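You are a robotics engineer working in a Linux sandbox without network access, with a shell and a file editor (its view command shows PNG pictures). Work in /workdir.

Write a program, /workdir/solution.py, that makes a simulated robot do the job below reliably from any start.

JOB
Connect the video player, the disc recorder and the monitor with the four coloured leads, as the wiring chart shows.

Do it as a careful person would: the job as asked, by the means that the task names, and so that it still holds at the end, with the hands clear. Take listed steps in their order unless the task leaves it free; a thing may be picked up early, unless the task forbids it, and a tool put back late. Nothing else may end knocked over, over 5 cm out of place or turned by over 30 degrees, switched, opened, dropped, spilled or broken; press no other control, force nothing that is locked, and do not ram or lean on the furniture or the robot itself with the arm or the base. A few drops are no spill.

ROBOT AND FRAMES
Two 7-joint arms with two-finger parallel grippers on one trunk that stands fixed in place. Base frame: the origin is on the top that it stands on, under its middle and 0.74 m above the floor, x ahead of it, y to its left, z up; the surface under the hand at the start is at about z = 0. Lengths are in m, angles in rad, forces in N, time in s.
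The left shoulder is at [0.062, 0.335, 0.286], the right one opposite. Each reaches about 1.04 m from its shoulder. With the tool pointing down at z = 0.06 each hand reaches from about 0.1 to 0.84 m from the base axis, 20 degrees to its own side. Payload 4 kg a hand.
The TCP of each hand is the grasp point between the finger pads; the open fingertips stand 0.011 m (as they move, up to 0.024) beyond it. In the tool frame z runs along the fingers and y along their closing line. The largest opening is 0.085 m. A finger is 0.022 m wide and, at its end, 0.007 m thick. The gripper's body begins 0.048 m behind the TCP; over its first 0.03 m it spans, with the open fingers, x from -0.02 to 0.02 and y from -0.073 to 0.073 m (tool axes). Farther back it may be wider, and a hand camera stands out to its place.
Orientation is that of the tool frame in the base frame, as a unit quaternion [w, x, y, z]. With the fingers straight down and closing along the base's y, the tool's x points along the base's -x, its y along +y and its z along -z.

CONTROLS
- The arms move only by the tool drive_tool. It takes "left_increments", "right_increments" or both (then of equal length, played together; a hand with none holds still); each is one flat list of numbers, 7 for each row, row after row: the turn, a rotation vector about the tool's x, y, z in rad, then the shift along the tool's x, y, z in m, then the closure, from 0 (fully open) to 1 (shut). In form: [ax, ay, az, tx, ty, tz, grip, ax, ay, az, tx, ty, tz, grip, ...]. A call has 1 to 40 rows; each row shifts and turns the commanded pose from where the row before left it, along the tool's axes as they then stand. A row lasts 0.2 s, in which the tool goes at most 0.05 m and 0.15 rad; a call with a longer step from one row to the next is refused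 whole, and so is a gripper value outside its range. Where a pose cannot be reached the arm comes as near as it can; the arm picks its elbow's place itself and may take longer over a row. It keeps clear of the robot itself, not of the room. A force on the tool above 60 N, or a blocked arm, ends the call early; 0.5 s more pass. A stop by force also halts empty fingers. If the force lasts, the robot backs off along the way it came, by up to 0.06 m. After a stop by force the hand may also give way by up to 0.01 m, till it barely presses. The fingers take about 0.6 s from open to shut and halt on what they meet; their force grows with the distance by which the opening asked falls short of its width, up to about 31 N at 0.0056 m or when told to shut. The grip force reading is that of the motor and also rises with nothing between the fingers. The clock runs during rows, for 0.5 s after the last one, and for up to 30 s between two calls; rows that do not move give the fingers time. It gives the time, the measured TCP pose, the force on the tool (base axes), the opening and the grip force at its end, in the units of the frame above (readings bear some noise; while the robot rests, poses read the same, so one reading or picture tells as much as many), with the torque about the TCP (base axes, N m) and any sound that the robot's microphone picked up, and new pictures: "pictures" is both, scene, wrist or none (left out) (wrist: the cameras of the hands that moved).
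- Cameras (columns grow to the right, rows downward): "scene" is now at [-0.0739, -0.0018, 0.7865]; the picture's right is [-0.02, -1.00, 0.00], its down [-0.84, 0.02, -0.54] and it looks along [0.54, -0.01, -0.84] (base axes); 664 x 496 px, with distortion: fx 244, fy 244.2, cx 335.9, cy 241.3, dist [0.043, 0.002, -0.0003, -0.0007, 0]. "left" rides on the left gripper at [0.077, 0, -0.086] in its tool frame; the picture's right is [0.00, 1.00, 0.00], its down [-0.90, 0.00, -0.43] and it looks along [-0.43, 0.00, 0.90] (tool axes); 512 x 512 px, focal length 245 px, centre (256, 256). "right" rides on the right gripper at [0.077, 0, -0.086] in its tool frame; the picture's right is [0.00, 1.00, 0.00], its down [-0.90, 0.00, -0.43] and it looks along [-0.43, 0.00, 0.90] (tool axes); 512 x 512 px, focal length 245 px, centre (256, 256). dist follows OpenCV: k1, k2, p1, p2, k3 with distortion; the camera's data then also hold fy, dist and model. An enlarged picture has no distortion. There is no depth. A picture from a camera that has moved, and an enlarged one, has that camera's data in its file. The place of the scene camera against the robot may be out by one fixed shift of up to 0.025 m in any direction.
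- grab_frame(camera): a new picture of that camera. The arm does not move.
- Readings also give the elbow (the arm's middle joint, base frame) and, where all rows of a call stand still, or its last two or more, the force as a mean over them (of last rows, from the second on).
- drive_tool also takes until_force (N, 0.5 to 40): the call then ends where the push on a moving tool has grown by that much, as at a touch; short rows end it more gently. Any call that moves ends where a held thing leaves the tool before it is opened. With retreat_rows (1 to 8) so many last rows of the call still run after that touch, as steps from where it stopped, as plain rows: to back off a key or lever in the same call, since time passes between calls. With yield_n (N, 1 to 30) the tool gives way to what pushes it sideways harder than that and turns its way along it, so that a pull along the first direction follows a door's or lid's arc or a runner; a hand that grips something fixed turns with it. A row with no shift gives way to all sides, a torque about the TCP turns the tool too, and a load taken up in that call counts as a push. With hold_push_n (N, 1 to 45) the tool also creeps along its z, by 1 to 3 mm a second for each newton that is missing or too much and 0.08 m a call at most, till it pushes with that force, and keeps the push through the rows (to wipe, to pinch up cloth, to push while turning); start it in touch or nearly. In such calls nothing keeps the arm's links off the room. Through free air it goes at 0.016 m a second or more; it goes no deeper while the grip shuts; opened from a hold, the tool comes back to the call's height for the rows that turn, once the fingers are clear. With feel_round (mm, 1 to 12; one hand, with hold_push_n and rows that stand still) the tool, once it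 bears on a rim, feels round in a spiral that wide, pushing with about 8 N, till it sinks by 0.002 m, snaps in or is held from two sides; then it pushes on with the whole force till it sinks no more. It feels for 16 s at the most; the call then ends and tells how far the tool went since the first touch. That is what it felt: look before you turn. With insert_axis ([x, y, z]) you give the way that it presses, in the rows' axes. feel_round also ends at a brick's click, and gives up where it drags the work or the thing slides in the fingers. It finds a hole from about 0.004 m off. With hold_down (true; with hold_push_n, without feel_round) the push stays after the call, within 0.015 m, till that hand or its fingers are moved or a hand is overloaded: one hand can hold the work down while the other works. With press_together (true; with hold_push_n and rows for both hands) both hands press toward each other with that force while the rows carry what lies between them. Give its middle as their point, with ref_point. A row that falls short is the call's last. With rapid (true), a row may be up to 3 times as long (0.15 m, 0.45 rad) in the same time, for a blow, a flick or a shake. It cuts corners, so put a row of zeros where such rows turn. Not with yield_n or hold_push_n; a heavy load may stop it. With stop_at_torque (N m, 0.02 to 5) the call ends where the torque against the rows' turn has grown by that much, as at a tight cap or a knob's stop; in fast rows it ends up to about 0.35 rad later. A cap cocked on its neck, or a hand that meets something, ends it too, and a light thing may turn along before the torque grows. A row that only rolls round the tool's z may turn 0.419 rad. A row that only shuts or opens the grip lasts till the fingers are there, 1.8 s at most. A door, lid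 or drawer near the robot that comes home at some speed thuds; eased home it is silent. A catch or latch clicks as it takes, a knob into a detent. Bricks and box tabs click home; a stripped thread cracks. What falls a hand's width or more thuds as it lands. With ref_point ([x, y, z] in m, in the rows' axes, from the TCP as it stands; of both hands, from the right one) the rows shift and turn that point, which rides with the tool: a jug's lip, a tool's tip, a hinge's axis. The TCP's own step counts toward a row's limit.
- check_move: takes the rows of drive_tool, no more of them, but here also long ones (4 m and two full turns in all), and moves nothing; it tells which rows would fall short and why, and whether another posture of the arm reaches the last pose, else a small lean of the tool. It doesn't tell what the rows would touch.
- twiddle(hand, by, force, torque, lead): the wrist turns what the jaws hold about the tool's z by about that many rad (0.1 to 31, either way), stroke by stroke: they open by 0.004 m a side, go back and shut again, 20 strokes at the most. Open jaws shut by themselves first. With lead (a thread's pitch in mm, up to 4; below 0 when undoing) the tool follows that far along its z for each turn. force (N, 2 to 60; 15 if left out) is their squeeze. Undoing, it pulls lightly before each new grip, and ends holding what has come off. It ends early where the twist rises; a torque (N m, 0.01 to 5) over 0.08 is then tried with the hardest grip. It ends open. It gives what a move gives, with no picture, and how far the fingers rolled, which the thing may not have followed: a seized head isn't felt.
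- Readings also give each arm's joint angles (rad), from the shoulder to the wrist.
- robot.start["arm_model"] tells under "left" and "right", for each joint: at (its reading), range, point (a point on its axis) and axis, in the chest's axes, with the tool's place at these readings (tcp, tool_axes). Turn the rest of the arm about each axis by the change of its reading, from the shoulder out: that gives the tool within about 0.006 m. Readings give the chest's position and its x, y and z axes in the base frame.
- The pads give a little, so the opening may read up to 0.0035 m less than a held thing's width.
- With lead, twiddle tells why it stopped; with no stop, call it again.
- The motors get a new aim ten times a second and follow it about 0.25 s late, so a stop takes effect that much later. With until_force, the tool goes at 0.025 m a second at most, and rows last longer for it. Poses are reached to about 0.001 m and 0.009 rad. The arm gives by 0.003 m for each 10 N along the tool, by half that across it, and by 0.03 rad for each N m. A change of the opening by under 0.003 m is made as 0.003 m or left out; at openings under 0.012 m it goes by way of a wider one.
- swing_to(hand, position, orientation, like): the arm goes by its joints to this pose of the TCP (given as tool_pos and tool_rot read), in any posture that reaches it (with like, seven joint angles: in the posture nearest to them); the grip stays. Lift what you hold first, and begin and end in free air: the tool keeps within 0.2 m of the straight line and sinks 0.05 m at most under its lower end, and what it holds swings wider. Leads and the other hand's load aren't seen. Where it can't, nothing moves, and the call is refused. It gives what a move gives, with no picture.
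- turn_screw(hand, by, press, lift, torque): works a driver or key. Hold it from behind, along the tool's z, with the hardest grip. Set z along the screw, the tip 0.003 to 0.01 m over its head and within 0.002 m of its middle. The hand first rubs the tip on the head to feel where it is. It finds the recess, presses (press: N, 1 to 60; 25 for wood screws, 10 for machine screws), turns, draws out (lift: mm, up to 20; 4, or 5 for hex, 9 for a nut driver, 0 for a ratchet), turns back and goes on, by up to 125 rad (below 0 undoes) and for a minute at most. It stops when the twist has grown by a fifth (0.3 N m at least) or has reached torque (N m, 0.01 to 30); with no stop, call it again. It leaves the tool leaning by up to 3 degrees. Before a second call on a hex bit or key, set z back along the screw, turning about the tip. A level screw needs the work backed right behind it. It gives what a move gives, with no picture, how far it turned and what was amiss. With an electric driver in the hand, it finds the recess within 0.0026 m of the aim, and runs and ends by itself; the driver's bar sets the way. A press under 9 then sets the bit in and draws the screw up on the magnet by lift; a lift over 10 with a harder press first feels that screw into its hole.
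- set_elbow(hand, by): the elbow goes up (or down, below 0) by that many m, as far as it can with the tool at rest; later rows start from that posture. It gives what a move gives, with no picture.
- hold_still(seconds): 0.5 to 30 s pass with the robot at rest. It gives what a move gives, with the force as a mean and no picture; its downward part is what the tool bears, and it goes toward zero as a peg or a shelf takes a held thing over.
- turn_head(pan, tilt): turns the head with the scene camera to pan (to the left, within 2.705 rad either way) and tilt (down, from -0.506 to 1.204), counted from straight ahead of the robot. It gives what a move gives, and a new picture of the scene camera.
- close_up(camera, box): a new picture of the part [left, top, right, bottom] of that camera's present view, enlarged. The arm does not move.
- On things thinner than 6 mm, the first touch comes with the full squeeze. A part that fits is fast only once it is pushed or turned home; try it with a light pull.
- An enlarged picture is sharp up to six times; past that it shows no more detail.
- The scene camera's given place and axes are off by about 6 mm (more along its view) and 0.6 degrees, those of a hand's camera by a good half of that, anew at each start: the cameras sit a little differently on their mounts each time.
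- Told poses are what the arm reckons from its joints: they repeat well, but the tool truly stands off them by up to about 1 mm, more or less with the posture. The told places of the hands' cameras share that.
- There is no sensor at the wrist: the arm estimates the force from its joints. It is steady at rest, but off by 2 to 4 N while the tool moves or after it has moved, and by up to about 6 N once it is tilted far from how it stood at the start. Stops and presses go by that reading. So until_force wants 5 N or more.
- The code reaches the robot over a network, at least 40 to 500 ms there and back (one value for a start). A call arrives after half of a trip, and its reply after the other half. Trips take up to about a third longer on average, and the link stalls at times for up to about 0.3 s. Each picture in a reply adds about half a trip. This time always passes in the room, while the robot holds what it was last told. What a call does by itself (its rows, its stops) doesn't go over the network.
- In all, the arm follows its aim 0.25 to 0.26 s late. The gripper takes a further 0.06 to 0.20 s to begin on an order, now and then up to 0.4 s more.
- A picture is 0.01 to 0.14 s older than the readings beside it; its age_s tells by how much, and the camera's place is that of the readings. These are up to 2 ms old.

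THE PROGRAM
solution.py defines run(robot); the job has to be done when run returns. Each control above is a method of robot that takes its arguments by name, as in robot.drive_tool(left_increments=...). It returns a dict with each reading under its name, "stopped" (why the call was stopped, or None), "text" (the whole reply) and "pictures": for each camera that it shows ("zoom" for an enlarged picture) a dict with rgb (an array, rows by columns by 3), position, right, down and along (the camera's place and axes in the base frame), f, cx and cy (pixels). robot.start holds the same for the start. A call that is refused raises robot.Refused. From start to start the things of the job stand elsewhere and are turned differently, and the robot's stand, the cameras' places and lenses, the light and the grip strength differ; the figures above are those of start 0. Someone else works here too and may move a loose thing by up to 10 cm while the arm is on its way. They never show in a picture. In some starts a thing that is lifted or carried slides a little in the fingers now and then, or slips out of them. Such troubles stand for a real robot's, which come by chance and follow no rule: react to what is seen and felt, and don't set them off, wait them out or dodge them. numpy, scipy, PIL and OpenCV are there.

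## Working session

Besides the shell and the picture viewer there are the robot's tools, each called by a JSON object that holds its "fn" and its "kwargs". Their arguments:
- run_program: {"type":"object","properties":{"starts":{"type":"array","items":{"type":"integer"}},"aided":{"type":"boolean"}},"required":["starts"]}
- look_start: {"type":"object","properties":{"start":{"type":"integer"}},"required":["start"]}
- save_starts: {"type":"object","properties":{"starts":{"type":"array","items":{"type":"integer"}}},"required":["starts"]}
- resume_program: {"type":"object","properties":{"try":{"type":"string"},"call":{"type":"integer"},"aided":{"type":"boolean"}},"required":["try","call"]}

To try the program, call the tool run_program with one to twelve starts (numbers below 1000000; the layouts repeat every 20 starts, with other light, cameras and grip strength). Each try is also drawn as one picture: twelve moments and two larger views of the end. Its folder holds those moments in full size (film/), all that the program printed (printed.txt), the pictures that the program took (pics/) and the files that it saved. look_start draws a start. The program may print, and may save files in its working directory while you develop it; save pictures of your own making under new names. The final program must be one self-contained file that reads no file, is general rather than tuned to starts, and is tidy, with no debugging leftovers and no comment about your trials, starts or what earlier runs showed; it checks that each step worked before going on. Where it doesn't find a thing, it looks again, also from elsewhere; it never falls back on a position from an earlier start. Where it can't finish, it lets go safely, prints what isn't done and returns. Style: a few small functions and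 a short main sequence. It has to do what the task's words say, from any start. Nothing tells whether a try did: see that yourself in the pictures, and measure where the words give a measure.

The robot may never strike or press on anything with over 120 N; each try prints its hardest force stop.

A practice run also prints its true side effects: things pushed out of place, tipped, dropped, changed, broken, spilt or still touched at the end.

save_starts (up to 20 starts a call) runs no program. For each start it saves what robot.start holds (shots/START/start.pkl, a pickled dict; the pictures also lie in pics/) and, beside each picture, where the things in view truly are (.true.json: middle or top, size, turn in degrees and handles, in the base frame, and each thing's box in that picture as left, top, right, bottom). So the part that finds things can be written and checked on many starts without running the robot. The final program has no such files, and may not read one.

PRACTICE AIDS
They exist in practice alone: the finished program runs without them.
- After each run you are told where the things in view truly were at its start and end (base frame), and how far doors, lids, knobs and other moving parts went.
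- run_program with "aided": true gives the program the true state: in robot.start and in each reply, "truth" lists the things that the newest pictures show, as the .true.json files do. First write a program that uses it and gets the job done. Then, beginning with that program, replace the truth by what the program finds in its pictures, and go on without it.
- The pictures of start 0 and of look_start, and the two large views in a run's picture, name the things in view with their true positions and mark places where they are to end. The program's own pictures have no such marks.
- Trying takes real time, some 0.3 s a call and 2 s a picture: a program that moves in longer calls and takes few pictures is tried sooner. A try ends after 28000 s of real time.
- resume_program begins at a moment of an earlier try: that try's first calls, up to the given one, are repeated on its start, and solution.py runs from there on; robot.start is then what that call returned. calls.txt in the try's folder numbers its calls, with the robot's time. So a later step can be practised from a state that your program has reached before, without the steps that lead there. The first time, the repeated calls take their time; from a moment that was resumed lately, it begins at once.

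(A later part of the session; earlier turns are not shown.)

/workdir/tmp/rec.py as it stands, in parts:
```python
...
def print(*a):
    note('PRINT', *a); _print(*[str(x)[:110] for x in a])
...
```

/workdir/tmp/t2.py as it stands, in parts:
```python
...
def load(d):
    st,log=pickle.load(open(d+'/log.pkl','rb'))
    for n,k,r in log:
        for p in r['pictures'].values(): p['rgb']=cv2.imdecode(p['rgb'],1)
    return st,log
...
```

{"fn": "run_program", "kwargs": {"starts": [207,227,247,206,226,200,220,201,209,213,218,219]}}

```text
start 207: the program ran to its end; ended at 497 s after 251 calls; force stops 0; side effects: none; picture: runs/038_start207/film.png
truly, at the start (base frame, m): yellow lead middle [0.369, 0.057, 0.003]; yellow plug middle [0.356, 0.28, 0.006], turned 3.0 degrees; yellow plug middle [0.377, -0.165, 0.006], turned -178.0 degrees; white lead middle [0.416, 0.173, 0.003]; white plug middle [0.404, 0.396, 0.006], turned 3.0 degrees; white plug middle [0.424, -0.05, 0.006], turned -178.0 degrees; red lead middle [0.319, -0.055, 0.003]; red plug middle [0.296, 0.166, 0.006], turned 7.0 degrees; red plug middle [0.339, -0.278, 0.006], turned -175.0 degrees; blue lead middle [0.174, -0.041, 0.003]; blue plug middle [0.221, 0.177, 0.006], turned -12.0 degrees; blue plug middle [0.124, -0.258, 0.006], turned 167.0 degrees; video monitor middle [0.578, -0.35, 0.117], turned -92.0 degrees; disc recorder middle [0.577, -0.075, 0.055], turned -87.0 degrees; video player middle [0.557, 0.264, 0.05], turned -88.0 degrees
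truly, at the end (base frame, m): yellow lead middle [0.334, 0.111, 0.02]; yellow plug middle [0.437, 0.22, 0.042], turned 90.0 degrees; yellow plug middle [0.452, 0.025, 0.042], turned 130.0 degrees; white lead middle [0.335, 0.076, 0.021]; white plug middle [0.438, 0.17, 0.042], turned 85.0 degrees; white plug middle [0.454, -0.025, 0.042], turned -88.0 degrees; red lead middle [0.338, 0.011, 0.022]; red plug middle [0.44, 0.12, 0.042], turned -87.0 degrees; red plug middle [0.456, -0.075, 0.042], turned -88.0 degrees; blue lead middle [0.364, -0.16, 0.027]; blue plug middle [0.459, -0.14, 0.042], turned -85.0 degrees; blue plug middle [0.459, -0.274, 0.042], turned 105.0 degrees; video monitor middle [0.578, -0.35, 0.117], turned -93.0 degrees; video player middle [0.557, 0.264, 0.05], turned -88.0 degrees

start 227: the program ran to its end; ended at 471 s after 254 calls; force stops 0; side effects: none; picture: runs/038_start227/film.png
truly, at the start (base frame, m): yellow lead middle [0.369, 0.057, 0.003]; yellow plug middle [0.356, 0.28, 0.006], turned 3.0 degrees; yellow plug middle [0.377, -0.165, 0.006], turned -178.0 degrees; white lead middle [0.416, 0.173, 0.003]; white plug middle [0.404, 0.396, 0.006], turned 3.0 degrees; white plug middle [0.424, -0.05, 0.006], turned -178.0 degrees; red lead middle [0.319, -0.055, 0.003]; red plug middle [0.296, 0.166, 0.006], turned 7.0 degrees; red plug middle [0.339, -0.278, 0.006], turned -175.0 degrees; blue lead middle [0.174, -0.041, 0.003]; blue plug middle [0.221, 0.177, 0.006], turned -12.0 degrees; blue plug middle [0.124, -0.258, 0.006], turned 167.0 degrees; disc recorder middle [0.577, -0.075, 0.055], turned -87.0 degrees; video monitor middle [0.578, -0.35, 0.117], turned -92.0 degrees; video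 player middle [0.557, 0.264, 0.05], turned -88.0 degrees
truly, at the end (base frame, m): yellow lead middle [0.333, 0.113, 0.023]; yellow plug middle [0.437, 0.22, 0.042], turned -87.0 degrees; yellow plug middle [0.45, 0.024, 0.042], turned -89.0 degrees; white lead middle [0.335, 0.066, 0.02]; white plug middle [0.438, 0.17, 0.042], turned 92.0 degrees; white plug middle [0.453, -0.026, 0.042], turned 103.0 degrees; red lead middle [0.337, 0.014, 0.022]; red plug middle [0.44, 0.12, 0.042], turned -86.0 degrees; red plug middle [0.455, -0.076, 0.042], turned -88.0 degrees; blue lead middle [0.365, -0.159, 0.027]; blue plug middle [0.458, -0.14, 0.042], turned -86.0 degrees; blue plug middle [0.46, -0.274, 0.042], turned 99.0 degrees; video monitor middle [0.579, -0.35, 0.117], turned -93.0 degrees; video player middle [0.557, 0.264, 0.05], turned -88.0 degrees

start 247: the program ran to its end; ended at 597 s after 316 calls; force stops 0; side effects: none; picture: runs/038_start247/film.png
truly, at the start (base frame, m): yellow lead middle [0.369, 0.057, 0.003]; yellow plug middle [0.356, 0.28, 0.006], turned 3.0 degrees; yellow plug middle [0.377, -0.165, 0.006], turned -178.0 degrees; white lead middle [0.416, 0.173, 0.003]; white plug middle [0.404, 0.396, 0.006], turned 3.0 degrees; white plug middle [0.424, -0.05, 0.006], turned -178.0 degrees; red lead middle [0.319, -0.055, 0.003]; red plug middle [0.296, 0.166, 0.006], turned 7.0 degrees; red plug middle [0.339, -0.278, 0.006], turned -175.0 degrees; blue lead middle [0.174, -0.041, 0.003]; blue plug middle [0.221, 0.177, 0.006], turned -12.0 degrees; blue plug middle [0.124, -0.258, 0.006], turned 167.0 degrees; video player middle [0.557, 0.264, 0.05], turned -88.0 degrees; disc recorder middle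 [0.577, -0.075, 0.055], turned -87.0 degrees; video monitor middle [0.578, -0.35, 0.117], turned -92.0 degrees
truly, at the end (base frame, m): yellow lead middle [0.333, 0.116, 0.02]; yellow plug middle [0.437, 0.22, 0.042], turned 91.0 degrees; yellow plug middle [0.45, 0.024, 0.042], turned 106.0 degrees; white lead middle [0.335, 0.067, 0.021]; white plug middle [0.438, 0.17, 0.042], turned -91.0 degrees; white plug middle [0.453, -0.025, 0.042], turned 166.0 degrees; red lead middle [0.337, 0.011, 0.021]; red plug middle [0.44, 0.12, 0.042], turned -85.0 degrees; red plug middle [0.455, -0.075, 0.042], turned -88.0 degrees; blue lead middle [0.364, -0.16, 0.027]; blue plug middle [0.458, -0.14, 0.042], turned -86.0 degrees; blue plug middle [0.461, -0.273, 0.042], turned 97.0 degrees; video monitor middle [0.58, -0.349, 0.117], turned -93.0 degrees; video player middle [0.557, 0.264, 0.05], turned -88.0 degrees
Setback: the left hand does not hold what it should
Setback: the right hand does not hold what it should

start 206: the program ran to its end; ended at 499 s after 262 calls; force stops 0; side effects: none; picture: runs/038_start206/film.png
truly, at the start (base frame, m): yellow lead middle [0.355, 0.061, 0.003]; yellow plug middle [0.391, 0.281, 0.006], turned -9.0 degrees; yellow plug middle [0.32, -0.16, 0.006], turned 174.0 degrees; white lead middle [0.4, 0.104, 0.003]; white plug middle [0.437, 0.324, 0.006], turned -10.0 degrees; white plug middle [0.358, -0.115, 0.006], turned 169.0 degrees; red lead middle [0.299, -0.003, 0.003]; red plug middle [0.317, 0.219, 0.006], turned -2.0 degrees; red plug middle [0.272, -0.225, 0.006], turned 173.0 degrees; blue lead middle [0.268, -0.026, 0.003]; blue plug middle [0.207, 0.188, 0.006], turned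 16.0 degrees; blue plug middle [0.327, -0.24, 0.006], turned -162.0 degrees; video player middle [0.582, 0.263, 0.05], turned -92.0 degrees; video monitor middle [0.578, -0.338, 0.117], turned -91.0 degrees; disc recorder middle [0.569, -0.078, 0.055], turned -90.0 degrees
truly, at the end (base frame, m): yellow lead middle [0.343, 0.13, 0.02]; yellow plug middle [0.459, 0.228, 0.042], turned 86.0 degrees; yellow plug middle [0.447, 0.027, 0.042], turned -91.0 degrees; white lead middle [0.342, 0.084, 0.02]; white plug middle [0.457, 0.178, 0.042], turned 83.0 degrees; white plug middle [0.447, -0.023, 0.042], turned -91.0 degrees; red lead middle [0.359, -0.006, 0.024]; red plug middle [0.455, 0.128, 0.042], turned 57.0 degrees; red plug middle [0.447, -0.073, 0.042], turned -91.0 degrees; blue lead middle [0.342, -0.182, 0.017]; blue plug middle [0.447, -0.138, 0.042], turned -89.0 degrees; blue plug middle [0.457, -0.266, 0.042], turned -92.0 degrees; video monitor middle [0.578, -0.338, 0.117], turned -91.0 degrees; video player middle [0.582, 0.263, 0.05], turned -92.0 degrees
Setback: the right hand does not hold what it should

start 226: the program ran to its end; ended at 1360 s after 631 calls; force stops 1, the hardest at 60 N; side effects: none; picture: runs/038_start226/film.png
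truly, at the start (base frame, m): yellow lead middle [0.355, 0.061, 0.003]; yellow plug middle [0.391, 0.281, 0.006], turned -9.0 degrees; yellow plug middle [0.32, -0.16, 0.006], turned 174.0 degrees; white lead middle [0.4, 0.104, 0.003]; white plug middle [0.437, 0.324, 0.006], turned -10.0 degrees; white plug middle [0.358, -0.115, 0.006], turned 169.0 degrees; red lead middle [0.299, -0.003, 0.003]; red plug middle [0.317, 0.219, 0.006], turned -2.0 degrees; red plug middle [0.272, -0.225, 0.006], turned 173.0 degrees; blue lead middle [0.268, -0.026, 0.003]; blue plug middle [0.207, 0.188, 0.006], turned 16.0 degrees; blue plug middle [0.327, -0.24, 0.006], turned -162.0 degrees; video player middle [0.582, 0.263, 0.05], turned -92.0 degrees; video monitor middle [0.578, -0.338, 0.117], turned -91.0 degrees; disc recorder middle [0.569, -0.078, 0.055], turned -90.0 degrees
truly, at the end (base frame, m): yellow lead middle [0.375, 0.042, 0.023]; yellow plug middle [0.46, 0.182, 0.042], turned 95.0 degrees; yellow plug middle [0.444, 0.012, 0.042], turned 88.0 degrees; white lead middle [0.361, 0.006, 0.046]; white plug middle [0.463, 0.132, 0.042], turned -83.0 degrees; white plug middle [0.447, -0.038, 0.042], turned 93.0 degrees; red lead middle [0.348, 0.01, 0.022]; red plug middle [0.468, 0.083, 0.042], turned -78.0 degrees; red plug middle [0.449, -0.088, 0.042], turned -88.0 degrees; blue lead middle [0.371, -0.146, 0.029]; blue plug middle [0.452, -0.152, 0.042], turned -89.0 degrees; blue plug middle [0.458, -0.265, 0.042], turned -91.0 degrees; video monitor middle [0.579, -0.337, 0.117], turned -91.0 degrees; video player middle [0.578, 0.233, 0.05], turned -85.0 degrees
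Setback: the white lead cannot be carried that way
Setback: there is no room for the fingers at the white plug
Setback: the white lead cannot be carried that way
Setback: the recorder's white socket is not before the plug
Setback: the white lead cannot be taken alone here
Setback: the white lead cannot be taken alone here
Setback: the white lead cannot be taken alone here
Setback: the white lead cannot be taken alone here
Setback: the white lead cannot be taken alone here
Setback: the fingers did not get down to the table
Not done: the white plug is not in the player.

start 200: the program ran to its end; ended at 670 s after 335 calls; force stops 0; side effects: none; picture: runs/038_start200/film.png
truly, at the start (base frame, m): yellow lead middle [0.397, 0.128, 0.003]; yellow plug middle [0.379, 0.35, 0.006], turned 5.0 degrees; yellow plug middle [0.427, -0.092, 0.006], turned -169.0 degrees; white lead middle [0.407, -0.053, 0.004]; white plug middle [0.433, 0.152, 0.006], turned -162.0 degrees; white plug middle [0.356, -0.264, 0.006], turned 1.0 degrees; red lead middle [0.369, -0.023, 0.003]; red plug middle [0.372, 0.196, 0.006], turned -16.0 degrees; red plug middle [0.414, -0.24, 0.006], turned -169.0 degrees; blue lead middle [0.24, -0.124, 0.003]; blue plug middle [0.215, 0.098, 0.006], turned 7.0 degrees; blue plug middle [0.261, -0.346, 0.006], turned -175.0 degrees; disc recorder middle [0.585, -0.075, 0.055], turned -90.0 degrees; video monitor middle [0.585, -0.344, 0.117], turned -89.0 degrees; video player middle [0.585, 0.27, 0.05], turned -90.0 degrees
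truly, at the end (base frame, m): yellow lead middle [0.359, 0.129, 0.029]; yellow plug middle [0.463, 0.23, 0.042], turned -90.0 degrees; yellow plug middle [0.463, 0.03, 0.042], turned -90.0 degrees; white lead middle [0.376, 0.042, 0.017]; white plug middle [0.463, 0.18, 0.042], turned 86.0 degrees; white plug middle [0.463, -0.02, 0.042], turned -90.0 degrees; red lead middle [0.366, 0.01, 0.018]; red plug middle [0.463, 0.13, 0.042], turned 90.0 degrees; red plug middle [0.463, -0.07, 0.042], turned -81.0 degrees; blue lead middle [0.374, -0.156, 0.021]; blue plug middle [0.463, -0.135, 0.042], turned -90.0 degrees; blue plug middle [0.462, -0.275, 0.042], turned -95.0 degrees; video monitor middle [0.585, -0.344, 0.117], turned -89.0 degrees; video player middle [0.585, 0.27, 0.05], turned -90.0 degrees
Setback: there is no room for the fingers at the yellow plug
Setback: the yellow lead cannot be carried that way
Setback: there is no room for the fingers at the yellow plug

start 220: the program ran to its end; ended at 736 s after 358 calls; force stops 0; side effects: none; picture: runs/038_start220/film.png
truly, at the start (base frame, m): yellow lead middle [0.397, 0.128, 0.003]; yellow plug middle [0.379, 0.35, 0.006], turned 5.0 degrees; yellow plug middle [0.427, -0.092, 0.006], turned -169.0 degrees; white lead middle [0.407, -0.053, 0.004]; white plug middle [0.433, 0.152, 0.006], turned -162.0 degrees; white plug middle [0.356, -0.264, 0.006], turned 1.0 degrees; red lead middle [0.369, -0.023, 0.003]; red plug middle [0.372, 0.196, 0.006], turned -16.0 degrees; red plug middle [0.414, -0.24, 0.006], turned -169.0 degrees; blue lead middle [0.24, -0.124, 0.003]; blue plug middle [0.215, 0.098, 0.006], turned 7.0 degrees; blue plug middle [0.261,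 -0.346, 0.006], turned -175.0 degrees; video player middle [0.585, 0.27, 0.05], turned -90.0 degrees; disc recorder middle [0.585, -0.075, 0.055], turned -90.0 degrees; video monitor middle [0.585, -0.344, 0.117], turned -89.0 degrees
truly, at the end (base frame, m): yellow lead middle [0.357, 0.135, 0.024]; yellow plug middle [0.463, 0.23, 0.042], turned 128.0 degrees; yellow plug middle [0.463, 0.03, 0.042], turned 91.0 degrees; white lead middle [0.371, 0.047, 0.017]; white plug middle [0.463, 0.18, 0.042], turned 90.0 degrees; white plug middle [0.463, -0.02, 0.042], turned -87.0 degrees; red lead middle [0.357, 0.023, 0.018]; red plug middle [0.463, 0.13, 0.042], turned 1.0 degrees; red plug middle [0.463, -0.07, 0.042], turned -90.0 degrees; blue lead middle [0.375, -0.153, 0.024]; blue plug middle [0.463, -0.135, 0.042], turned -89.0 degrees; blue plug middle [0.462, -0.275, 0.042], turned -90.0 degrees; video monitor middle [0.585, -0.344, 0.117], turned -89.0 degrees; video player middle [0.585, 0.27, 0.05], turned -90.0 degrees
Setback: there is no room for the fingers at the yellow plug
Setback: there is no room for the fingers at the yellow plug
Setback: there is no room for the fingers at the yellow plug

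start 201: the program ran to its end; ended at 835 s after 436 calls; force stops 0; side effects: none; picture: runs/038_start201/film.png
truly, at the start (base frame, m): yellow lead middle [0.413, 0.111, 0.003]; yellow plug middle [0.369, 0.327, 0.006], turned 17.0 degrees; yellow plug middle [0.424, -0.111, 0.006], turned -177.0 degrees; white lead middle [0.385, 0.016, 0.003]; white plug middle [0.371, 0.237, 0.006], turned 1.0 degrees; white plug middle [0.408, -0.205, 0.006], turned -175.0 degrees; red lead middle [0.3, 0.111, 0.003]; red plug middle [0.298, 0.334, 0.006], turned 1.0 degrees; red plug middle [0.298, -0.112, 0.006], turned 179.0 degrees; blue lead middle [0.199, -0.011, 0.003]; blue plug middle [0.189, 0.212, 0.006], turned 3.0 degrees; blue plug middle [0.204, -0.234, 0.006], turned -179.0 degrees; video player middle [0.552, 0.272, 0.05], turned -92.0 degrees; video monitor middle [0.55, -0.351, 0.117], turned -91.0 degrees; disc recorder middle [0.571, -0.076, 0.055], turned -92.0 degrees
truly, at the end (base frame, m): yellow lead middle [0.316, 0.099, 0.025]; yellow plug middle [0.428, 0.236, 0.042], turned -89.0 degrees; yellow plug middle [0.362, -0.053, 0.006], turned -122.0 degrees; white lead middle [0.33, 0.075, 0.022]; white plug middle [0.427, 0.186, 0.042], turned 88.0 degrees; white plug middle [0.452, -0.015, 0.042], turned 131.0 degrees; red lead middle [0.329, 0.044, 0.021]; red plug middle [0.425, 0.136, 0.042], turned 87.0 degrees; red plug middle [0.45, -0.065, 0.042], turned -96.0 degrees; blue lead middle [0.322, -0.199, 0.021]; blue plug middle [0.447, -0.13, 0.042], turned 83.0 degrees; blue plug middle [0.429, -0.279, 0.042], turned -94.0 degrees; video monitor middle [0.55, -0.351, 0.117], turned -91.0 degrees; video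 player middle [0.552, 0.272, 0.05], turned -92.0 degrees
Setback: the left hand does not hold what it should
Setback: there is no room for the fingers at the yellow plug
Setback: there is no room for the fingers at the yellow plug
Setback: the yellow lead cannot be carried that way
Not done: the yellow plug is not in the recorder.

start 209: the program ran to its end; ended at 644 s after 333 calls; force stops 0; side effects: none; picture: runs/038_start209/film.png
truly, at the start (base frame, m): yellow lead middle [0.365, 0.193, 0.003]; yellow plug middle [0.386, 0.415, 0.006], turned -5.0 degrees; yellow plug middle [0.341, -0.028, 0.006], turned 174.0 degrees; white lead middle [0.289, 0.211, 0.003]; white plug middle [0.288, 0.434, 0.006], turned 0.0 degrees; white plug middle [0.286, -0.012, 0.006], turned 179.0 degrees; red lead middle [0.168, 0.047, 0.003]; red plug middle [0.208, 0.265, 0.006], turned -6.0 degrees; red plug middle [0.121, -0.171, 0.006], turned 168.0 degrees; blue lead middle [0.165, 0.174, 0.003]; blue plug middle [0.184, -0.048, 0.006], turned -172.0 degrees; disc recorder middle [0.525, 0.017, 0.055], turned -92.0 degrees; video player middle [0.535, 0.37, 0.05], turned -90.0 degrees; video monitor middle [0.509, -0.257, 0.117], turned -98.0 degrees
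truly, at the end (base frame, m): yellow lead middle [0.299, 0.229, 0.022]; yellow plug middle [0.413, 0.33, 0.042], turned -88.0 degrees; yellow plug middle [0.407, 0.125, 0.042], turned -93.0 degrees; white lead middle [0.3, 0.181, 0.02]; white plug middle [0.413, 0.28, 0.042], turned 88.0 degrees; white plug middle [0.405, 0.075, 0.042], turned -99.0 degrees; red lead middle [0.3, 0.117, 0.025]; red plug middle [0.413, 0.23, 0.042], turned -89.0 degrees; red plug middle [0.404, 0.025, 0.042], turned -92.0 degrees; blue lead middle [0.284, -0.101, 0.021]; blue plug middle [0.402, -0.04, 0.042], turned -93.0 degrees; blue plug middle [0.4, -0.169, 0.042], turned 82.0 degrees; video monitor middle [0.51, -0.257, 0.117], turned -99.0 degrees; video player middle [0.535, 0.37, 0.05], turned -90.0 degrees
Setback: there is no room for the fingers at the blue plug
Setback: there is no room for the fingers at the blue plug

start 213: the program ran to its end; ended at 1012 s after 422 calls; force stops 0; side effects: none; picture: runs/038_start213/film.png
truly, at the start (base frame, m): yellow lead middle [0.302, 0.054, 0.003]; yellow plug middle [0.292, 0.276, 0.006], turned 2.0 degrees; yellow plug middle [0.307, -0.169, 0.006], turned -179.0 degrees; white lead middle [0.253, 0.059, 0.003]; white plug middle [0.237, 0.281, 0.006], turned 4.0 degrees; white plug middle [0.266, -0.164, 0.006], turned -177.0 degrees; red lead middle [0.155, -0.004, 0.003]; red plug middle [0.118, 0.216, 0.006], turned 11.0 degrees; red plug middle [0.189, -0.224, 0.006], turned -172.0 degrees; blue lead middle [0.14, -0.211, 0.003]; blue plug middle [0.159, 0.011, 0.006], turned -174.0 degrees; blue plug middle [0.119, -0.433, 0.006], turned 172.0 degrees; video monitor middle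 [0.426, -0.453, 0.117], turned -96.0 degrees; disc recorder middle [0.468, -0.18, 0.055], turned -90.0 degrees; video player middle [0.459, 0.177, 0.05], turned -82.0 degrees
truly, at the end (base frame, m): yellow lead middle [0.233, 0.018, 0.022]; yellow plug middle [0.344, 0.12, 0.042], turned -79.0 degrees; yellow plug middle [0.346, -0.075, 0.042], turned -91.0 degrees; white lead middle [0.237, -0.026, 0.023]; white plug middle [0.352, 0.07, 0.042], turned 94.0 degrees; white plug middle [0.346, -0.125, 0.042], turned -90.0 degrees; red lead middle [0.24, -0.079, 0.022]; red plug middle [0.359, 0.021, 0.042], turned -53.0 degrees; red plug middle [0.346, -0.175, 0.042], turned -92.0 degrees; blue lead middle [0.224, -0.271, 0.019]; blue plug middle [0.346, -0.24, 0.042], turned 90.0 degrees; blue plug middle [0.312, -0.37, 0.042], turned 85.0 degrees; video monitor middle [0.426, -0.453, 0.117], turned -96.0 degrees; disc recorder middle [0.468, -0.18, 0.055], turned -90.0 degrees; video player middle [0.459, 0.177, 0.05], turned -82.0 degrees
Setback: the right hand does not hold what it should
Setback: there is no room for the fingers at the blue plug
Setback: there is no room for the fingers at the blue plug
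Setback: there is no room for the fingers at the blue plug

start 218: the program ran to its end; ended at 601 s after 271 calls; force stops 0; side effects: none; picture: runs/038_start218/film.png
truly, at the start (base frame, m): yellow lead middle [0.404, 0.099, 0.003]; yellow plug middle [0.419, 0.321, 0.006], turned -5.0 degrees; yellow plug middle [0.414, -0.123, 0.006], turned -169.0 degrees; white lead middle [0.368, -0.056, 0.003]; white plug middle [0.367, 0.167, 0.006], turned 1.0 degrees; white plug middle [0.365, -0.278, 0.006], turned 179.0 degrees; red lead middle [0.255, -0.051, 0.004]; red plug middle [0.216, 0.161, 0.006], turned 27.0 degrees; red plug middle [0.244, -0.272, 0.006], turned -167.0 degrees; blue lead middle [0.25, -0.161, 0.003]; blue plug middle [0.191, 0.053, 0.006], turned 16.0 degrees; blue plug middle [0.351, -0.356, 0.006], turned -143.0 degrees; video monitor middle [0.549, -0.402, 0.117], turned -93.0 degrees; disc recorder middle [0.569, -0.116, 0.055], turned -87.0 degrees; video player middle [0.578, 0.225, 0.05], turned -88.0 degrees
truly, at the end (base frame, m): yellow lead middle [0.339, 0.084, 0.02]; yellow plug middle [0.457, 0.181, 0.042], turned -87.0 degrees; yellow plug middle [0.441, -0.018, 0.042], turned -89.0 degrees; white lead middle [0.34, 0.032, 0.023]; white plug middle [0.459, 0.131, 0.042], turned -86.0 degrees; white plug middle [0.444, -0.067, 0.042], turned -88.0 degrees; red lead middle [0.343, -0.017, 0.021]; red plug middle [0.461, 0.081, 0.042], turned -84.0 degrees; red plug middle [0.447, -0.117, 0.042], turned 94.0 degrees; blue lead middle [0.325, -0.252, 0.021]; blue plug middle [0.45, -0.182, 0.042], turned -88.0 degrees; blue plug middle [0.433, -0.325, 0.042], turned 88.0 degrees;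 video monitor middle [0.551, -0.402, 0.117], turned -93.0 degrees; video player middle [0.578, 0.225, 0.05], turned -88.0 degrees

start 219: the program ran to its end; ended at 650 s after 316 calls; force stops 0; side effects: none; picture: runs/038_start219/film.png
truly, at the start (base frame, m): yellow lead middle [0.403, 0.127, 0.003]; yellow plug middle [0.412, 0.35, 0.006], turned -2.0 degrees; yellow plug middle [0.39, -0.095, 0.006], turned 177.0 degrees; white lead middle [0.357, 0.215, 0.003]; white plug middle [0.364, 0.437, 0.006], turned -2.0 degrees; white plug middle [0.345, -0.008, 0.006], turned 177.0 degrees; red lead middle [0.247, -0.005, 0.003]; red plug middle [0.233, 0.217, 0.006], turned 4.0 degrees; red plug middle [0.257, -0.228, 0.006], turned -178.0 degrees; blue lead middle [0.325, -0.029, 0.003]; blue plug middle [0.308, 0.193, 0.006], turned 5.0 degrees; blue plug middle [0.339, -0.252, 0.006], turned -177.0 degrees; disc recorder middle [0.585, -0.025, 0.055], turned -90.0 degrees; video monitor middle [0.539, -0.305, 0.117], turned -101.0 degrees; video player middle [0.582, 0.322, 0.05], turned -88.0 degrees
truly, at the end (base frame, m): yellow lead middle [0.393, 0.126, 0.028]; yellow plug middle [0.461, 0.278, 0.042], turned 92.0 degrees; yellow plug middle [0.464, 0.08, 0.042], turned 100.0 degrees; white lead middle [0.353, 0.129, 0.022]; white plug middle [0.463, 0.228, 0.042], turned 91.0 degrees; white plug middle [0.464, 0.031, 0.042], turned -90.0 degrees; red lead middle [0.405, 0.063, 0.026]; red plug middle [0.464, 0.178, 0.042], turned 88.0 degrees; red plug middle [0.464, -0.019, 0.042], turned -90.0 degrees; blue lead middle [0.388, -0.073, 0.024]; blue plug middle [0.464, -0.084, 0.042], turned -87.0 degrees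; blue plug middle [0.434, -0.212, 0.042], turned 78.0 degrees; video monitor middle [0.54, -0.305, 0.117], turned -101.0 degrees; video player middle [0.582, 0.322, 0.05], turned -88.0 degrees
Setback: there is no room for the fingers at the white plug
Setback: the recorder's white socket is not before the plug
```

```bash
cd /workdir; cat tmp/v.sh; grep -v "follow\| rank \| down \| hold \|gripped\| depth" runs/038_start226/notes.txt | cut -c1-190 | head -150
```

```text
#!/bin/bash
# v.sh RUN from to
awk -v a=${2:-0} -v b=${3:-9999} '$1>=a && $1<=b' runs/$1/notes.txt | grep -v -E "brace|down |hold$|depth|rank|gripped|dragged|pinch" | awk '!(/follow/ && $NF<0.003 && $(NF-1)>0)' | awk '{k=$1; if (/ job /) {job=$0; next} if (job!="" && !/ drag /) print job; job=""; print}' | cut -c1-${4:-150}
  20 t= 47.3 survey 6 24 0.351 {monitor:[0.466 -0.336 -0.0186] player:[0.470 0.268 -0.0334] recorder:[0.457 -0.0781 0.0034]} [[0.0037 0.0009 -0.0094 -0.0037 -0.0035 -0.0040] [-0.0019 -0.0017
  22 t= 47.3 job red player left -1.725 0.200 0.0000 [0.317 0.216] 86 0.900
  24 t= 67.1 hover [0.316 0.217] 84 0.0410
  27 t= 72.5 hold
  34 t= 90.2 brace [0.596 0.115 0.125] [-0.0000 0.0004 -0.0007] [-8.100 -8.800 25] None
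  36 t= 92.1 standoff 0.600 [-0.0004 0.0003 0.0000]
  38 t= 99.1 push snap [0.0194 -0.0013 0.0016] [-13 2.140 3.670]
  47 t=113.8 job white player right -1.348 0.450 0.0000 [0.349 0.349] 30 0.400
  47 t=113.8 job white player right -1.483 0.330 0.0000 [0.319 0.349] 30 0.400
  47 t=113.8 job white player right -1.211 0.450 0.0000 [0.379 0.349] 30 0.500
  47 t=113.8 drag white right -0.488 plug [0.436 0.323] 80 at [0.434 0.317] 30 0.350 [-0.0900 0.0300] 0.0000
  51 t=131.4 pinch [-0.0006 0.0005 0.0000] 0.0428 0.0000
  55 t=137.4 raked 
  58 t=141.7    [drive_tool] stopped in row 3 (right hand): the held thing left the tool; the commanded pose is now the measured one | heard None
  62 t=147.0 PRINT Setback: the white lead cannot be carried that way
  74 t=172.9 job white player left -2.066 0.200 0.0000 [0.405 0.365] 30 0.300
  74 t=172.9 job white player right -1.157 0.450 0.0000 [0.345 0.365] 30 0.400
  74 t=172.9 job white player right -1.670 0.330 0.0000 [0.315 0.335] 30 0.300
  74 t=172.9 drag white right -0.0245 plug [0.435 0.335] 69 at [0.438 0.337] 30 0.350 [-0.0300 0.0300] 0.0000
  78 t=189.4 pinch [-0.0013 0.0002 0.0000] 0.0367 0.0000
  82 t=195.1 raked 
  86 t=203.5 dragged 0.0120 [0.900 0.200 0.800]
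  94 t=217.6 job red recorder right -1.438 0.330 0.0000 [0.272 -0.208] -96 0.800
  96 t=228.3 hover [0.272 -0.209] -97 0.0135
  99 t=233.8 hold
 107 t=252.6 brace [0.587 -0.0634 0.135] [-0.0006 -0.0000 -0.0013] [-12 7.000 25] None
 109 t=254.6 standoff 0.580 [0.0005 -0.0002 -0.0000]
 111 t=261.9 push snap [0.0200 0.0004 -0.0023] [-11 1.130 1.950]
 120 t=276.3 job blue monitor left 0.504 0.450 0.0000 [0.326 -0.235] -79 0.900
 123 t=285.6 hover [0.325 -0.232] -76 0.0416
 126 t=291.2 hold
 135 t=314.8 brace [0.527 -0.267 0.258] [0.0001 0.0001 -0.0001] [-4.500 -0.700 24] None
 137 t=316.7 standoff 0.419 [-0.0006 0.0010 0.0000]
 139 t=324.2 push snap [0.0215 -0.0008 -0.0012] [-13 2.490 1.660]
 148 t=339.6 job blue recorder left -0.706 0.330 -0.250 [0.249 0.0930] 109 1.000
 150 t=350.7 hover [0.250 0.0917] 109 0.0266
 153 t=356.4 hold
 161 t=375.6 brace [0.588 -0.138 0.133] [-0.0003 0.0005 -0.0001] [-8.500 -2.000 24] None
 163 t=377.6 standoff 0.611 [-0.0005 0.0011 -0.0000]
 165 t=385.2 push snap [0.0205 -0.0006 -0.0010] [-14 2.750 0.540]
 174 t=400.7 job yellow recorder right -1.817 0.200 0.0000 [0.321 -0.156] -96 0.900
 176 t=409.4 hover [0.320 -0.156] -98 0.0119
 179 t=415.1 hold
 187 t=433.9 brace [0.587 0.0282 0.133] [0.0001 -0.0001 -0.0006] [-8.300 7.300 25] None
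 189 t=435.8 standoff 0.291 [0.0004 -0.0008 0.0000]
 191 t=443.0 push snap [0.0182 0.0008 -0.0013] [-12 -0.200 2.510]
 200 t=458.3 job white player left -2.757 0.200 0.0000 [0.413 0.373] 52 0.400
 202 t=465.6 hover [0.411 0.372] 49 0.0500
 205 t=471.3 hold
 212 t=487.3 brace [0.525 0.107 0.125] [0.0010 0.0001 -0.0002] [-7.700 -9.300 25] None
 214 t=489.2 standoff 0.554 [0.0004 -0.0000 0.0000]
 216 t=496.4 push snap [0.0163 -0.0009 0.0003] [-14 2.260 2.510]
 224 t=509.8 job yellow player left -2.168 0.200 0.250 [0.372 0.274] 74 0.600
 226 t=517.5 hover [0.369 0.271] 72 0.0046
 229 t=523.0 hold
 237 t=541.8 brace [0.527 0.151 0.124] [0.0002 0.0007 -0.0002] [-5.500 -8.000 26] None
 239 t=543.8 standoff 0.627 [0.0004 -0.0002 0.0000]
 241 t=550.7 push snap [0.0167 -0.0011 0.0012] [-14 2.240 1.700]
 249 t=564.1 rank
 259 t=581.4 job white recorder right -2.331 0.200 0.0000 [0.369 -0.0600] -74 0.800
 261 t=589.2 hover [0.369 -0.0591] -71 -0.0109
 261 t=589.2 PRINT Setback: there is no room for the fingers at the white plug
 273 t=611.2 rank
 283 t=628.9 job white recorder right -1.599 0.200 0.0000 [0.369 0.0462] -90 0.900
 283 t=628.9 job white recorder right -2.623 0.200 0.0000 [0.334 -0.0147] -53 0.600
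 283 t=628.9 job white recorder right -1.367 0.200 0.0000 [0.382 0.0472] -97 1.000
 283 t=628.9 drag white right -1.013 plug [0.369 -0.0600] -74 at [0.308 0.0682] -45 0.150 [-0.0600 0.0300] 0.0000
 286 t=643.9 pinch [-0.0005 -0.0005 0.0000] 0.0129 0.0000
 292 t=655.6    [drive_tool] stopped in row 9 (right hand): the force on the tool changed by as much as was asked; the commanded pose now lies on the row's line, as far along as t | heard No
 296 t=662.2 PRINT Setback: the white lead cannot be carried that way
 308 t=685.7 rank
 318 t=703.3 rank
 318 t=703.3 drag white right -0.929 plug [0.0810 0.426] 146 at [0.283 0.172] 30 0.150 [0.120 -0.0900] 0.0000
 321 t=714.8 pinch [0.0001 0.0007 0.0000] 0.0143 0.0000
 327 t=730.7 dragged 0.0027 [0.700 0.700 2.400]
 331 t=739.8    [swing_to] None | heard thud
 334 t=742.9 check red player [0.0000 0.0096] [-0.0000]
 334 t=742.9 check white player [0.0674 0.0568] [0.0000]
 334 t=742.9 job white recorder right -2.286 0.200 0.0000 [0.348 -0.236] -79 0.700
 336 t=750.9 hover [0.348 -0.234] -78 0.0264
 339 t=756.7 hold
 347 t=775.5 brace [0.587 -0.0133 0.135] [-0.0005 0.0008 -0.0015] [-11 8.200 26] None
 349 t=777.4 standoff -0.395 [-0.0004 -0.0033 0.0000]
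 356 t=791.1 PRINT Setback: the recorder's white socket is not before the plug
 360 t=798.2 check red player [-0.0009] [-2.332]
 360 t=798.2 check white player [-0.0578] [0.0000]
 360 t=798.2 check yellow player [0.0049] [-0.0000]
 364 t=804.8 check red player [0.0052] [-2.127]
 364 t=804.8 check white player [0.0309] [0.486]
 364 t=804.8 check yellow player [0.0198] [-2.613]
 371 t=821.4 measured 3 3 0.282 {recorder:[0.458 -0.0829 0.0034]} []
 374 t=825.4 check red player [-0.0002 0.0114] [-0.0000]
 374 t=825.4 job white recorder right -2.292 0.200 0.0000 [0.351 -0.236] -79 0.700
 376 t=833.3 hover [0.349 -0.235] -81 0.0237
 379 t=838.9 hold
 387 t=857.2 brace [0.587 -0.0182 0.135] [-0.0002 0.0006 -0.0014] [-9.100 8.300 24] None
 389 t=859.2 standoff 0.524 [-0.0000 0.0003 0.0000]
 391 t=866.2 push snap [0.0167 0.0004 0.0001] [-12 0.370 2.270]
 400 t=880.8 check red player [-0.0004 0.0075] [-0.0000]
 400 t=880.8 rank
 402 t=880.8 check red player [0.0004 0.0095] [-0.0000]
 406 t=891.7 check red player [-0.0044] [-2.216]
 406 t=891.7 check yellow player [0.0000] [-0.0000]
 410 t=898.2 check red player [0.0119] [-0.0000]
 410 t=898.2 check yellow player [0.0193] [-0.0000]
 417 t=917.0 measured 3 2 0.955 {player:[0.477 0.233 -0.0327]} []
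 417 t=917.0 rank
 417 t=917.0 drag white left -1.527 plug [0.284 0.0120] 166 at [0.347 0.0439] 15 0.150 [0.0300 -0.120] 0.0000
 419 t=922.4 PRINT Setback: the white lead cannot be taken alone here
 431 t=943.7 rank
 441 t=961.1 check red player [0.0150] [-0.226]
 441 t=961.1 check yellow player [0.0185] [-0.0000]
 448 t=979.9 measured 3 3 0.925 {player:[0.478 0.233 -0.0327]} []
 448 t=979.9 rank
 448 t=979.9 drag white left -1.654 plug [0.462 0.177] 85 at [0.366 0.0524] 15 0.150 [-0.0300 -0.0900] 0.0000
 450 t=985.5 PRINT Setback: the white lead cannot be taken alone here
 458 t=998.6 check red player [0.0120] [-0.202]
 458 t=998.6 check yellow player [0.0171] [-0.0000]
 465 t=1017.4 measured 3 3 0.762 {player:[0.478 0.233 -0.0327]} []
 468 t=1021.5 rank
 478 t=1038.8 rank
 478 t=1038.8 drag white left -1.667 plug [0.458 0.393] 88 at [0.347 0.0440] 30 0.150 [0.0000 -0.120] 0.0000
 480 t=1045.8 PRINT Setback: the white lead cannot be taken alone here
 492 t=1067.4 rank
 502 t=1084.8 check red player [0.0183] [-0.236]
 502 t=1084.8 check yellow player [0.0164] [-0.151]
 509 t=1103.4 measured 3 3 1.001 {player:[0.478 0.233 -0.0327]} []
 509 t=1103.4 rank
 509 t=1103.4 drag white left -1.590 plug [0.462 0.180] 85 at [0.373 0.0555] 30 0.150 [-0.0300 -0.0900] 0.0000
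 511 t=1109.2 PRINT Setback: the white lead cannot be taken alone here
 526 t=1140.0 measured 3 2 1.030 {player:[0.477 0.233 -0.0328]} []
 529 t=1144.1 rank
 539 t=1161.2 rank
 539 t=1161.2 drag white left -1.663 plug [0.458 0.393] 88 at [0.347 0.0439] 15 0.150 [0.0000 -0.120] 0.0000
 541 t=1168.2 PRINT Setback: the white lead cannot be taken alone here
 553 t=1189.3 rank
 563 t=1206.7 rank
 563 t=1206.7 drag white left 0.0680 plug [0.458 0.393] 88 at [0.459 0.376] -30 0.350 [-0.0900 -0.0300] -0.700
 567 t=1222.0 pinch [0.0024 0.0026 0.0000] 0.0361 0.0000
 568 t=1224.2    [drive_tool] stopped in row 3 (left hand): the force on the tool passed its limit at 60 N (the readings are from after the stop); the commanded pose is now the mea | heard N
 576 t=1244.3 check red player [0.209] [-0.0000 -0.0000]
 576 t=1244.3 check white recorder [0.114 0.0909] [-0.0000 -0.0000]
 576 t=1244.3 check yellow recorder [0.407 0.0950] [-0.0701 -0.119]
 580 t=1251.0 check red player [0.0170] [-0.206]
 580 t=1251.0 check yellow player [0.0170] [-0.0000]
 580 t=1251.0 check red recorder [0.206] [-0.0000]
 587 t=1269.3 measured 3 2 0.973 {player:[0.478 0.224 -0.0326]} []
 590 t=1273.5 check white recorder [-0.139 0.391] [-0.0000 -0.0000]
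 590 t=1273.5 rank
 592 t=1273.5 check white recorder [-0.112 0.415] [-0.0000 -0.0000]
```

```bash
cd /workdir && cat tmp/calls.py | head -30; python tmp/calls.py 038_start226 318 336; cat tmp/mp.py | head -30
```

```text
import sys,pickle
import numpy as np
np.set_printoptions(linewidth=200,suppress=True,precision=3)
d,a,b=sys.argv[1],int(sys.argv[2]),int(sys.argv[3])
st,log=pickle.load(open(f'runs/{d}/log.pkl','rb'))
for name,kw,r in log:
    if name!='note' and a<=r['n']<=b:
        if r['pictures']: print(r['n'],name,kw.get('camera')); continue
        h='left' if ('left_increments' in kw or kw.get('hand')=='left') else 'right'
        print(r['n'],name[:5],h[0],r['time_s'],np.array(r[h+'_tool_pos']),r[h+'_contact_force'],r[h+'_width'],r.get('heard') or '',str(r['stopped'] or '')[:60])
318 grab_frame right
319 swing l 711.4 [0.248 0.581 0.434] [0.0, 2.1, 0.6] 0.0221  
320 swing r 714.8 [0.28  0.17  0.105] [-0.4, 1.9, 0.5] 0.0225  
321 close_up right
322 drive r 717.1 [0.28  0.17  0.045] [0.1, 0.6, 1.3] 0.0145  
323 drive r 718.7 [0.28  0.17  0.026] [0.9, 1.3, 2.4] 0.0145  
324 drive r 720.0 [0.28  0.17  0.026] [2.2, 2.3, 2.3] 0.0027  
325 close_up right
326 drive r 723.8 [0.281 0.17  0.076] [0.5, 1.8, -1.2] 0.0027  
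327 drive r 730.7 [0.4   0.079 0.078] [0.7, 0.7, 2.4] 0.0027  
328 drive r 732.6 [0.399 0.08  0.028] [0.7, 2.2, 0.8] 0.0027  
329 drive r 734.1 [0.4   0.08  0.029] [0.6, 2.1, 1.0] 0.0221  
330 drive r 735.9 [0.393 0.076 0.108] [-0.5, 1.2, -0.6] 0.0221  
331 swing r 739.8 [ 0.255 -0.27   0.342] [-0.8, 1.0, 0.0] 0.0216 thud 
332 swing l 742.9 [0.255 0.269 0.343] [0.5, 3.9, -1.1] 0.0221  
333 grab_frame left
334 grab_frame right
335 swing r 750.9 [ 0.346 -0.228  0.106] [0.1, 0.4, -0.5] 0.0216  
336 close_up right
"""mp.py run:n,n run:n ... -> tmp/o.png"""
import sys,pickle,cv2,numpy as np
ims=[]
for a in sys.argv[1:]:
    run,ns=a.split(':'); ns=[int(x) for x in ns.split(',')]
    st,log=pickle.load(open(f'runs/{run}/log.pkl','rb'))
    for name,kw,r in log:
        if name!='note' and r['n'] in ns and r['pictures']:
            im=cv2.resize(cv2.imdecode(list(r['pictures'].values())[0]['rgb'],1)[...,::-1].copy(),(340,340),interpolation=cv2.INTER_AREA)
            cv2.putText(im,f"{run[9:]} {r['n']}",(5,330),0,0.6,(0,255,0),2); ims.append(im)
while len(ims)%4: ims.append(ims[0]*0)
cv2.imwrite('tmp/o.png',np.vstack([np.hstack(ims[i:i+4]) for i in range(0,len(ims),4)]))
```

```bash
cd /workdir && python - <<'E'
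import glob,cv2,numpy as np,re
fs=sorted(glob.glob('runs/038_start226/pics/*.png'))
sel=[f for f in fs if 245<=int(re.findall(r'/(\d+)_',f)[-1])<=336]
print([f.split('/')[-1] for f in sel])
E
```

```text
['247_zoom.png', '253_zoom.png', '256_zoom.png', '263_left.png', '264_right.png', '266_zoom.png', '270_zoom.png', '273_zoom.png', '280_zoom.png', '283_zoom.png', '289_left.png', '290_right.png', '291_left.png', '293_right.png', '296_left.png', '297_right.png', '300_left.png', '301_right.png', '303_zoom.png', '306_left.png', '307_right.png', '311_left.png', '312_right.png', '315_left.png', '316_right.png', '317_left.png', '318_right.png', '321_left.png', '322_right.png', '326_left.png', '327_right.png', '330_zoom.png', '334_zoom.png']
```

```bash
cd /workdir && python - <<'E'
import pickle
st,log=pickle.load(open('runs/038_start226/log.pkl','rb'))
print([(r['n'],kw['camera'],name[0]) for name,kw,r in log if name!='note' and r['pictures'] and 240<r['n']<365])
E
cat > tmp/mp2.py <<'E'
"""mp2.py run n,n [size] -> tmp/o.png; top part of far pictures"""
import sys,pickle,cv2,numpy as np
ims=[]; run=sys.argv[1]; ns=[int(x) for x in sys.argv[2].split(',')]; k=int(sys.argv[3]) if len(sys.argv)>3 else 3
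st,log=pickle.load(open(f'runs/{run}/log.pkl','rb'))
for name,kw,r in log:
    if name!='note' and r['n'] in ns and r['pictures']:
        im=cv2.imdecode(list(r['pictures'].values())[0]['rgb'],1)[...,::-1].copy()
        im=im[:340] if name=='grab_frame' else cv2.resize(im,(340,340),interpolation=cv2.INTER_AREA)
        if im.shape[1]<512: im=np.pad(im,((0,0),(0,512-im.shape[1]),(0,0)))
        cv2.putText(im,f"{r['n']} {kw['camera']}",(5,330),0,0.6,(0,255,0),2); ims.append(im)
while len(ims)%k: ims.append(ims[0]*0)
cv2.imwrite('tmp/o.png',np.vstack([np.hstack(ims[i:i+k]) for i in range(0,len(ims),k)]))
E
python tmp/mp2.py 038_start226 248,249,261,286,317,318,321,333,334
```

```text
[(242, 'left', 'c'), (248, 'left', 'g'), (249, 'right', 'g'), (250, 'left', 'g'), (251, 'right', 'g'), (254, 'left', 'g'), (255, 'right', 'g'), (258, 'left', 'g'), (259, 'right', 'g'), (261, 'right', 'c'), (264, 'left', 'g'), (265, 'right', 'g'), (268, 'left', 'g'), (269, 'right', 'g'), (272, 'left', 'g'), (273, 'right', 'g'), (274, 'left', 'g'), (275, 'right', 'g'), (278, 'left', 'g'), (279, 'right', 'g'), (282, 'left', 'g'), (283, 'right', 'g'), (286, 'right', 'c'), (290, 'right', 'c'), (299, 'left', 'g'), (300, 'right', 'g'), (303, 'left', 'g'), (304, 'right', 'g'), (307, 'left', 'g'), (308, 'right', 'g'), (309, 'left', 'g'), (310, 'right', 'g'), (313, 'left', 'g'), (314, 'right', 'g'), (317, 'left', 'g'), (318, 'right', 'g'), (321, 'right', 'c'), (325, 'right', 'c'), (333, 'left', 'g'), (334, 'right', 'g'), (336, 'right', 'c'), (340, 'right', 'c'), (343, 'right', 'c'), (349, 'right', 'c'), (359, 'left', 'g'), (360, 'right', 'g'), (363, 'left', 'g'), (364, 'right', 'g')]
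```

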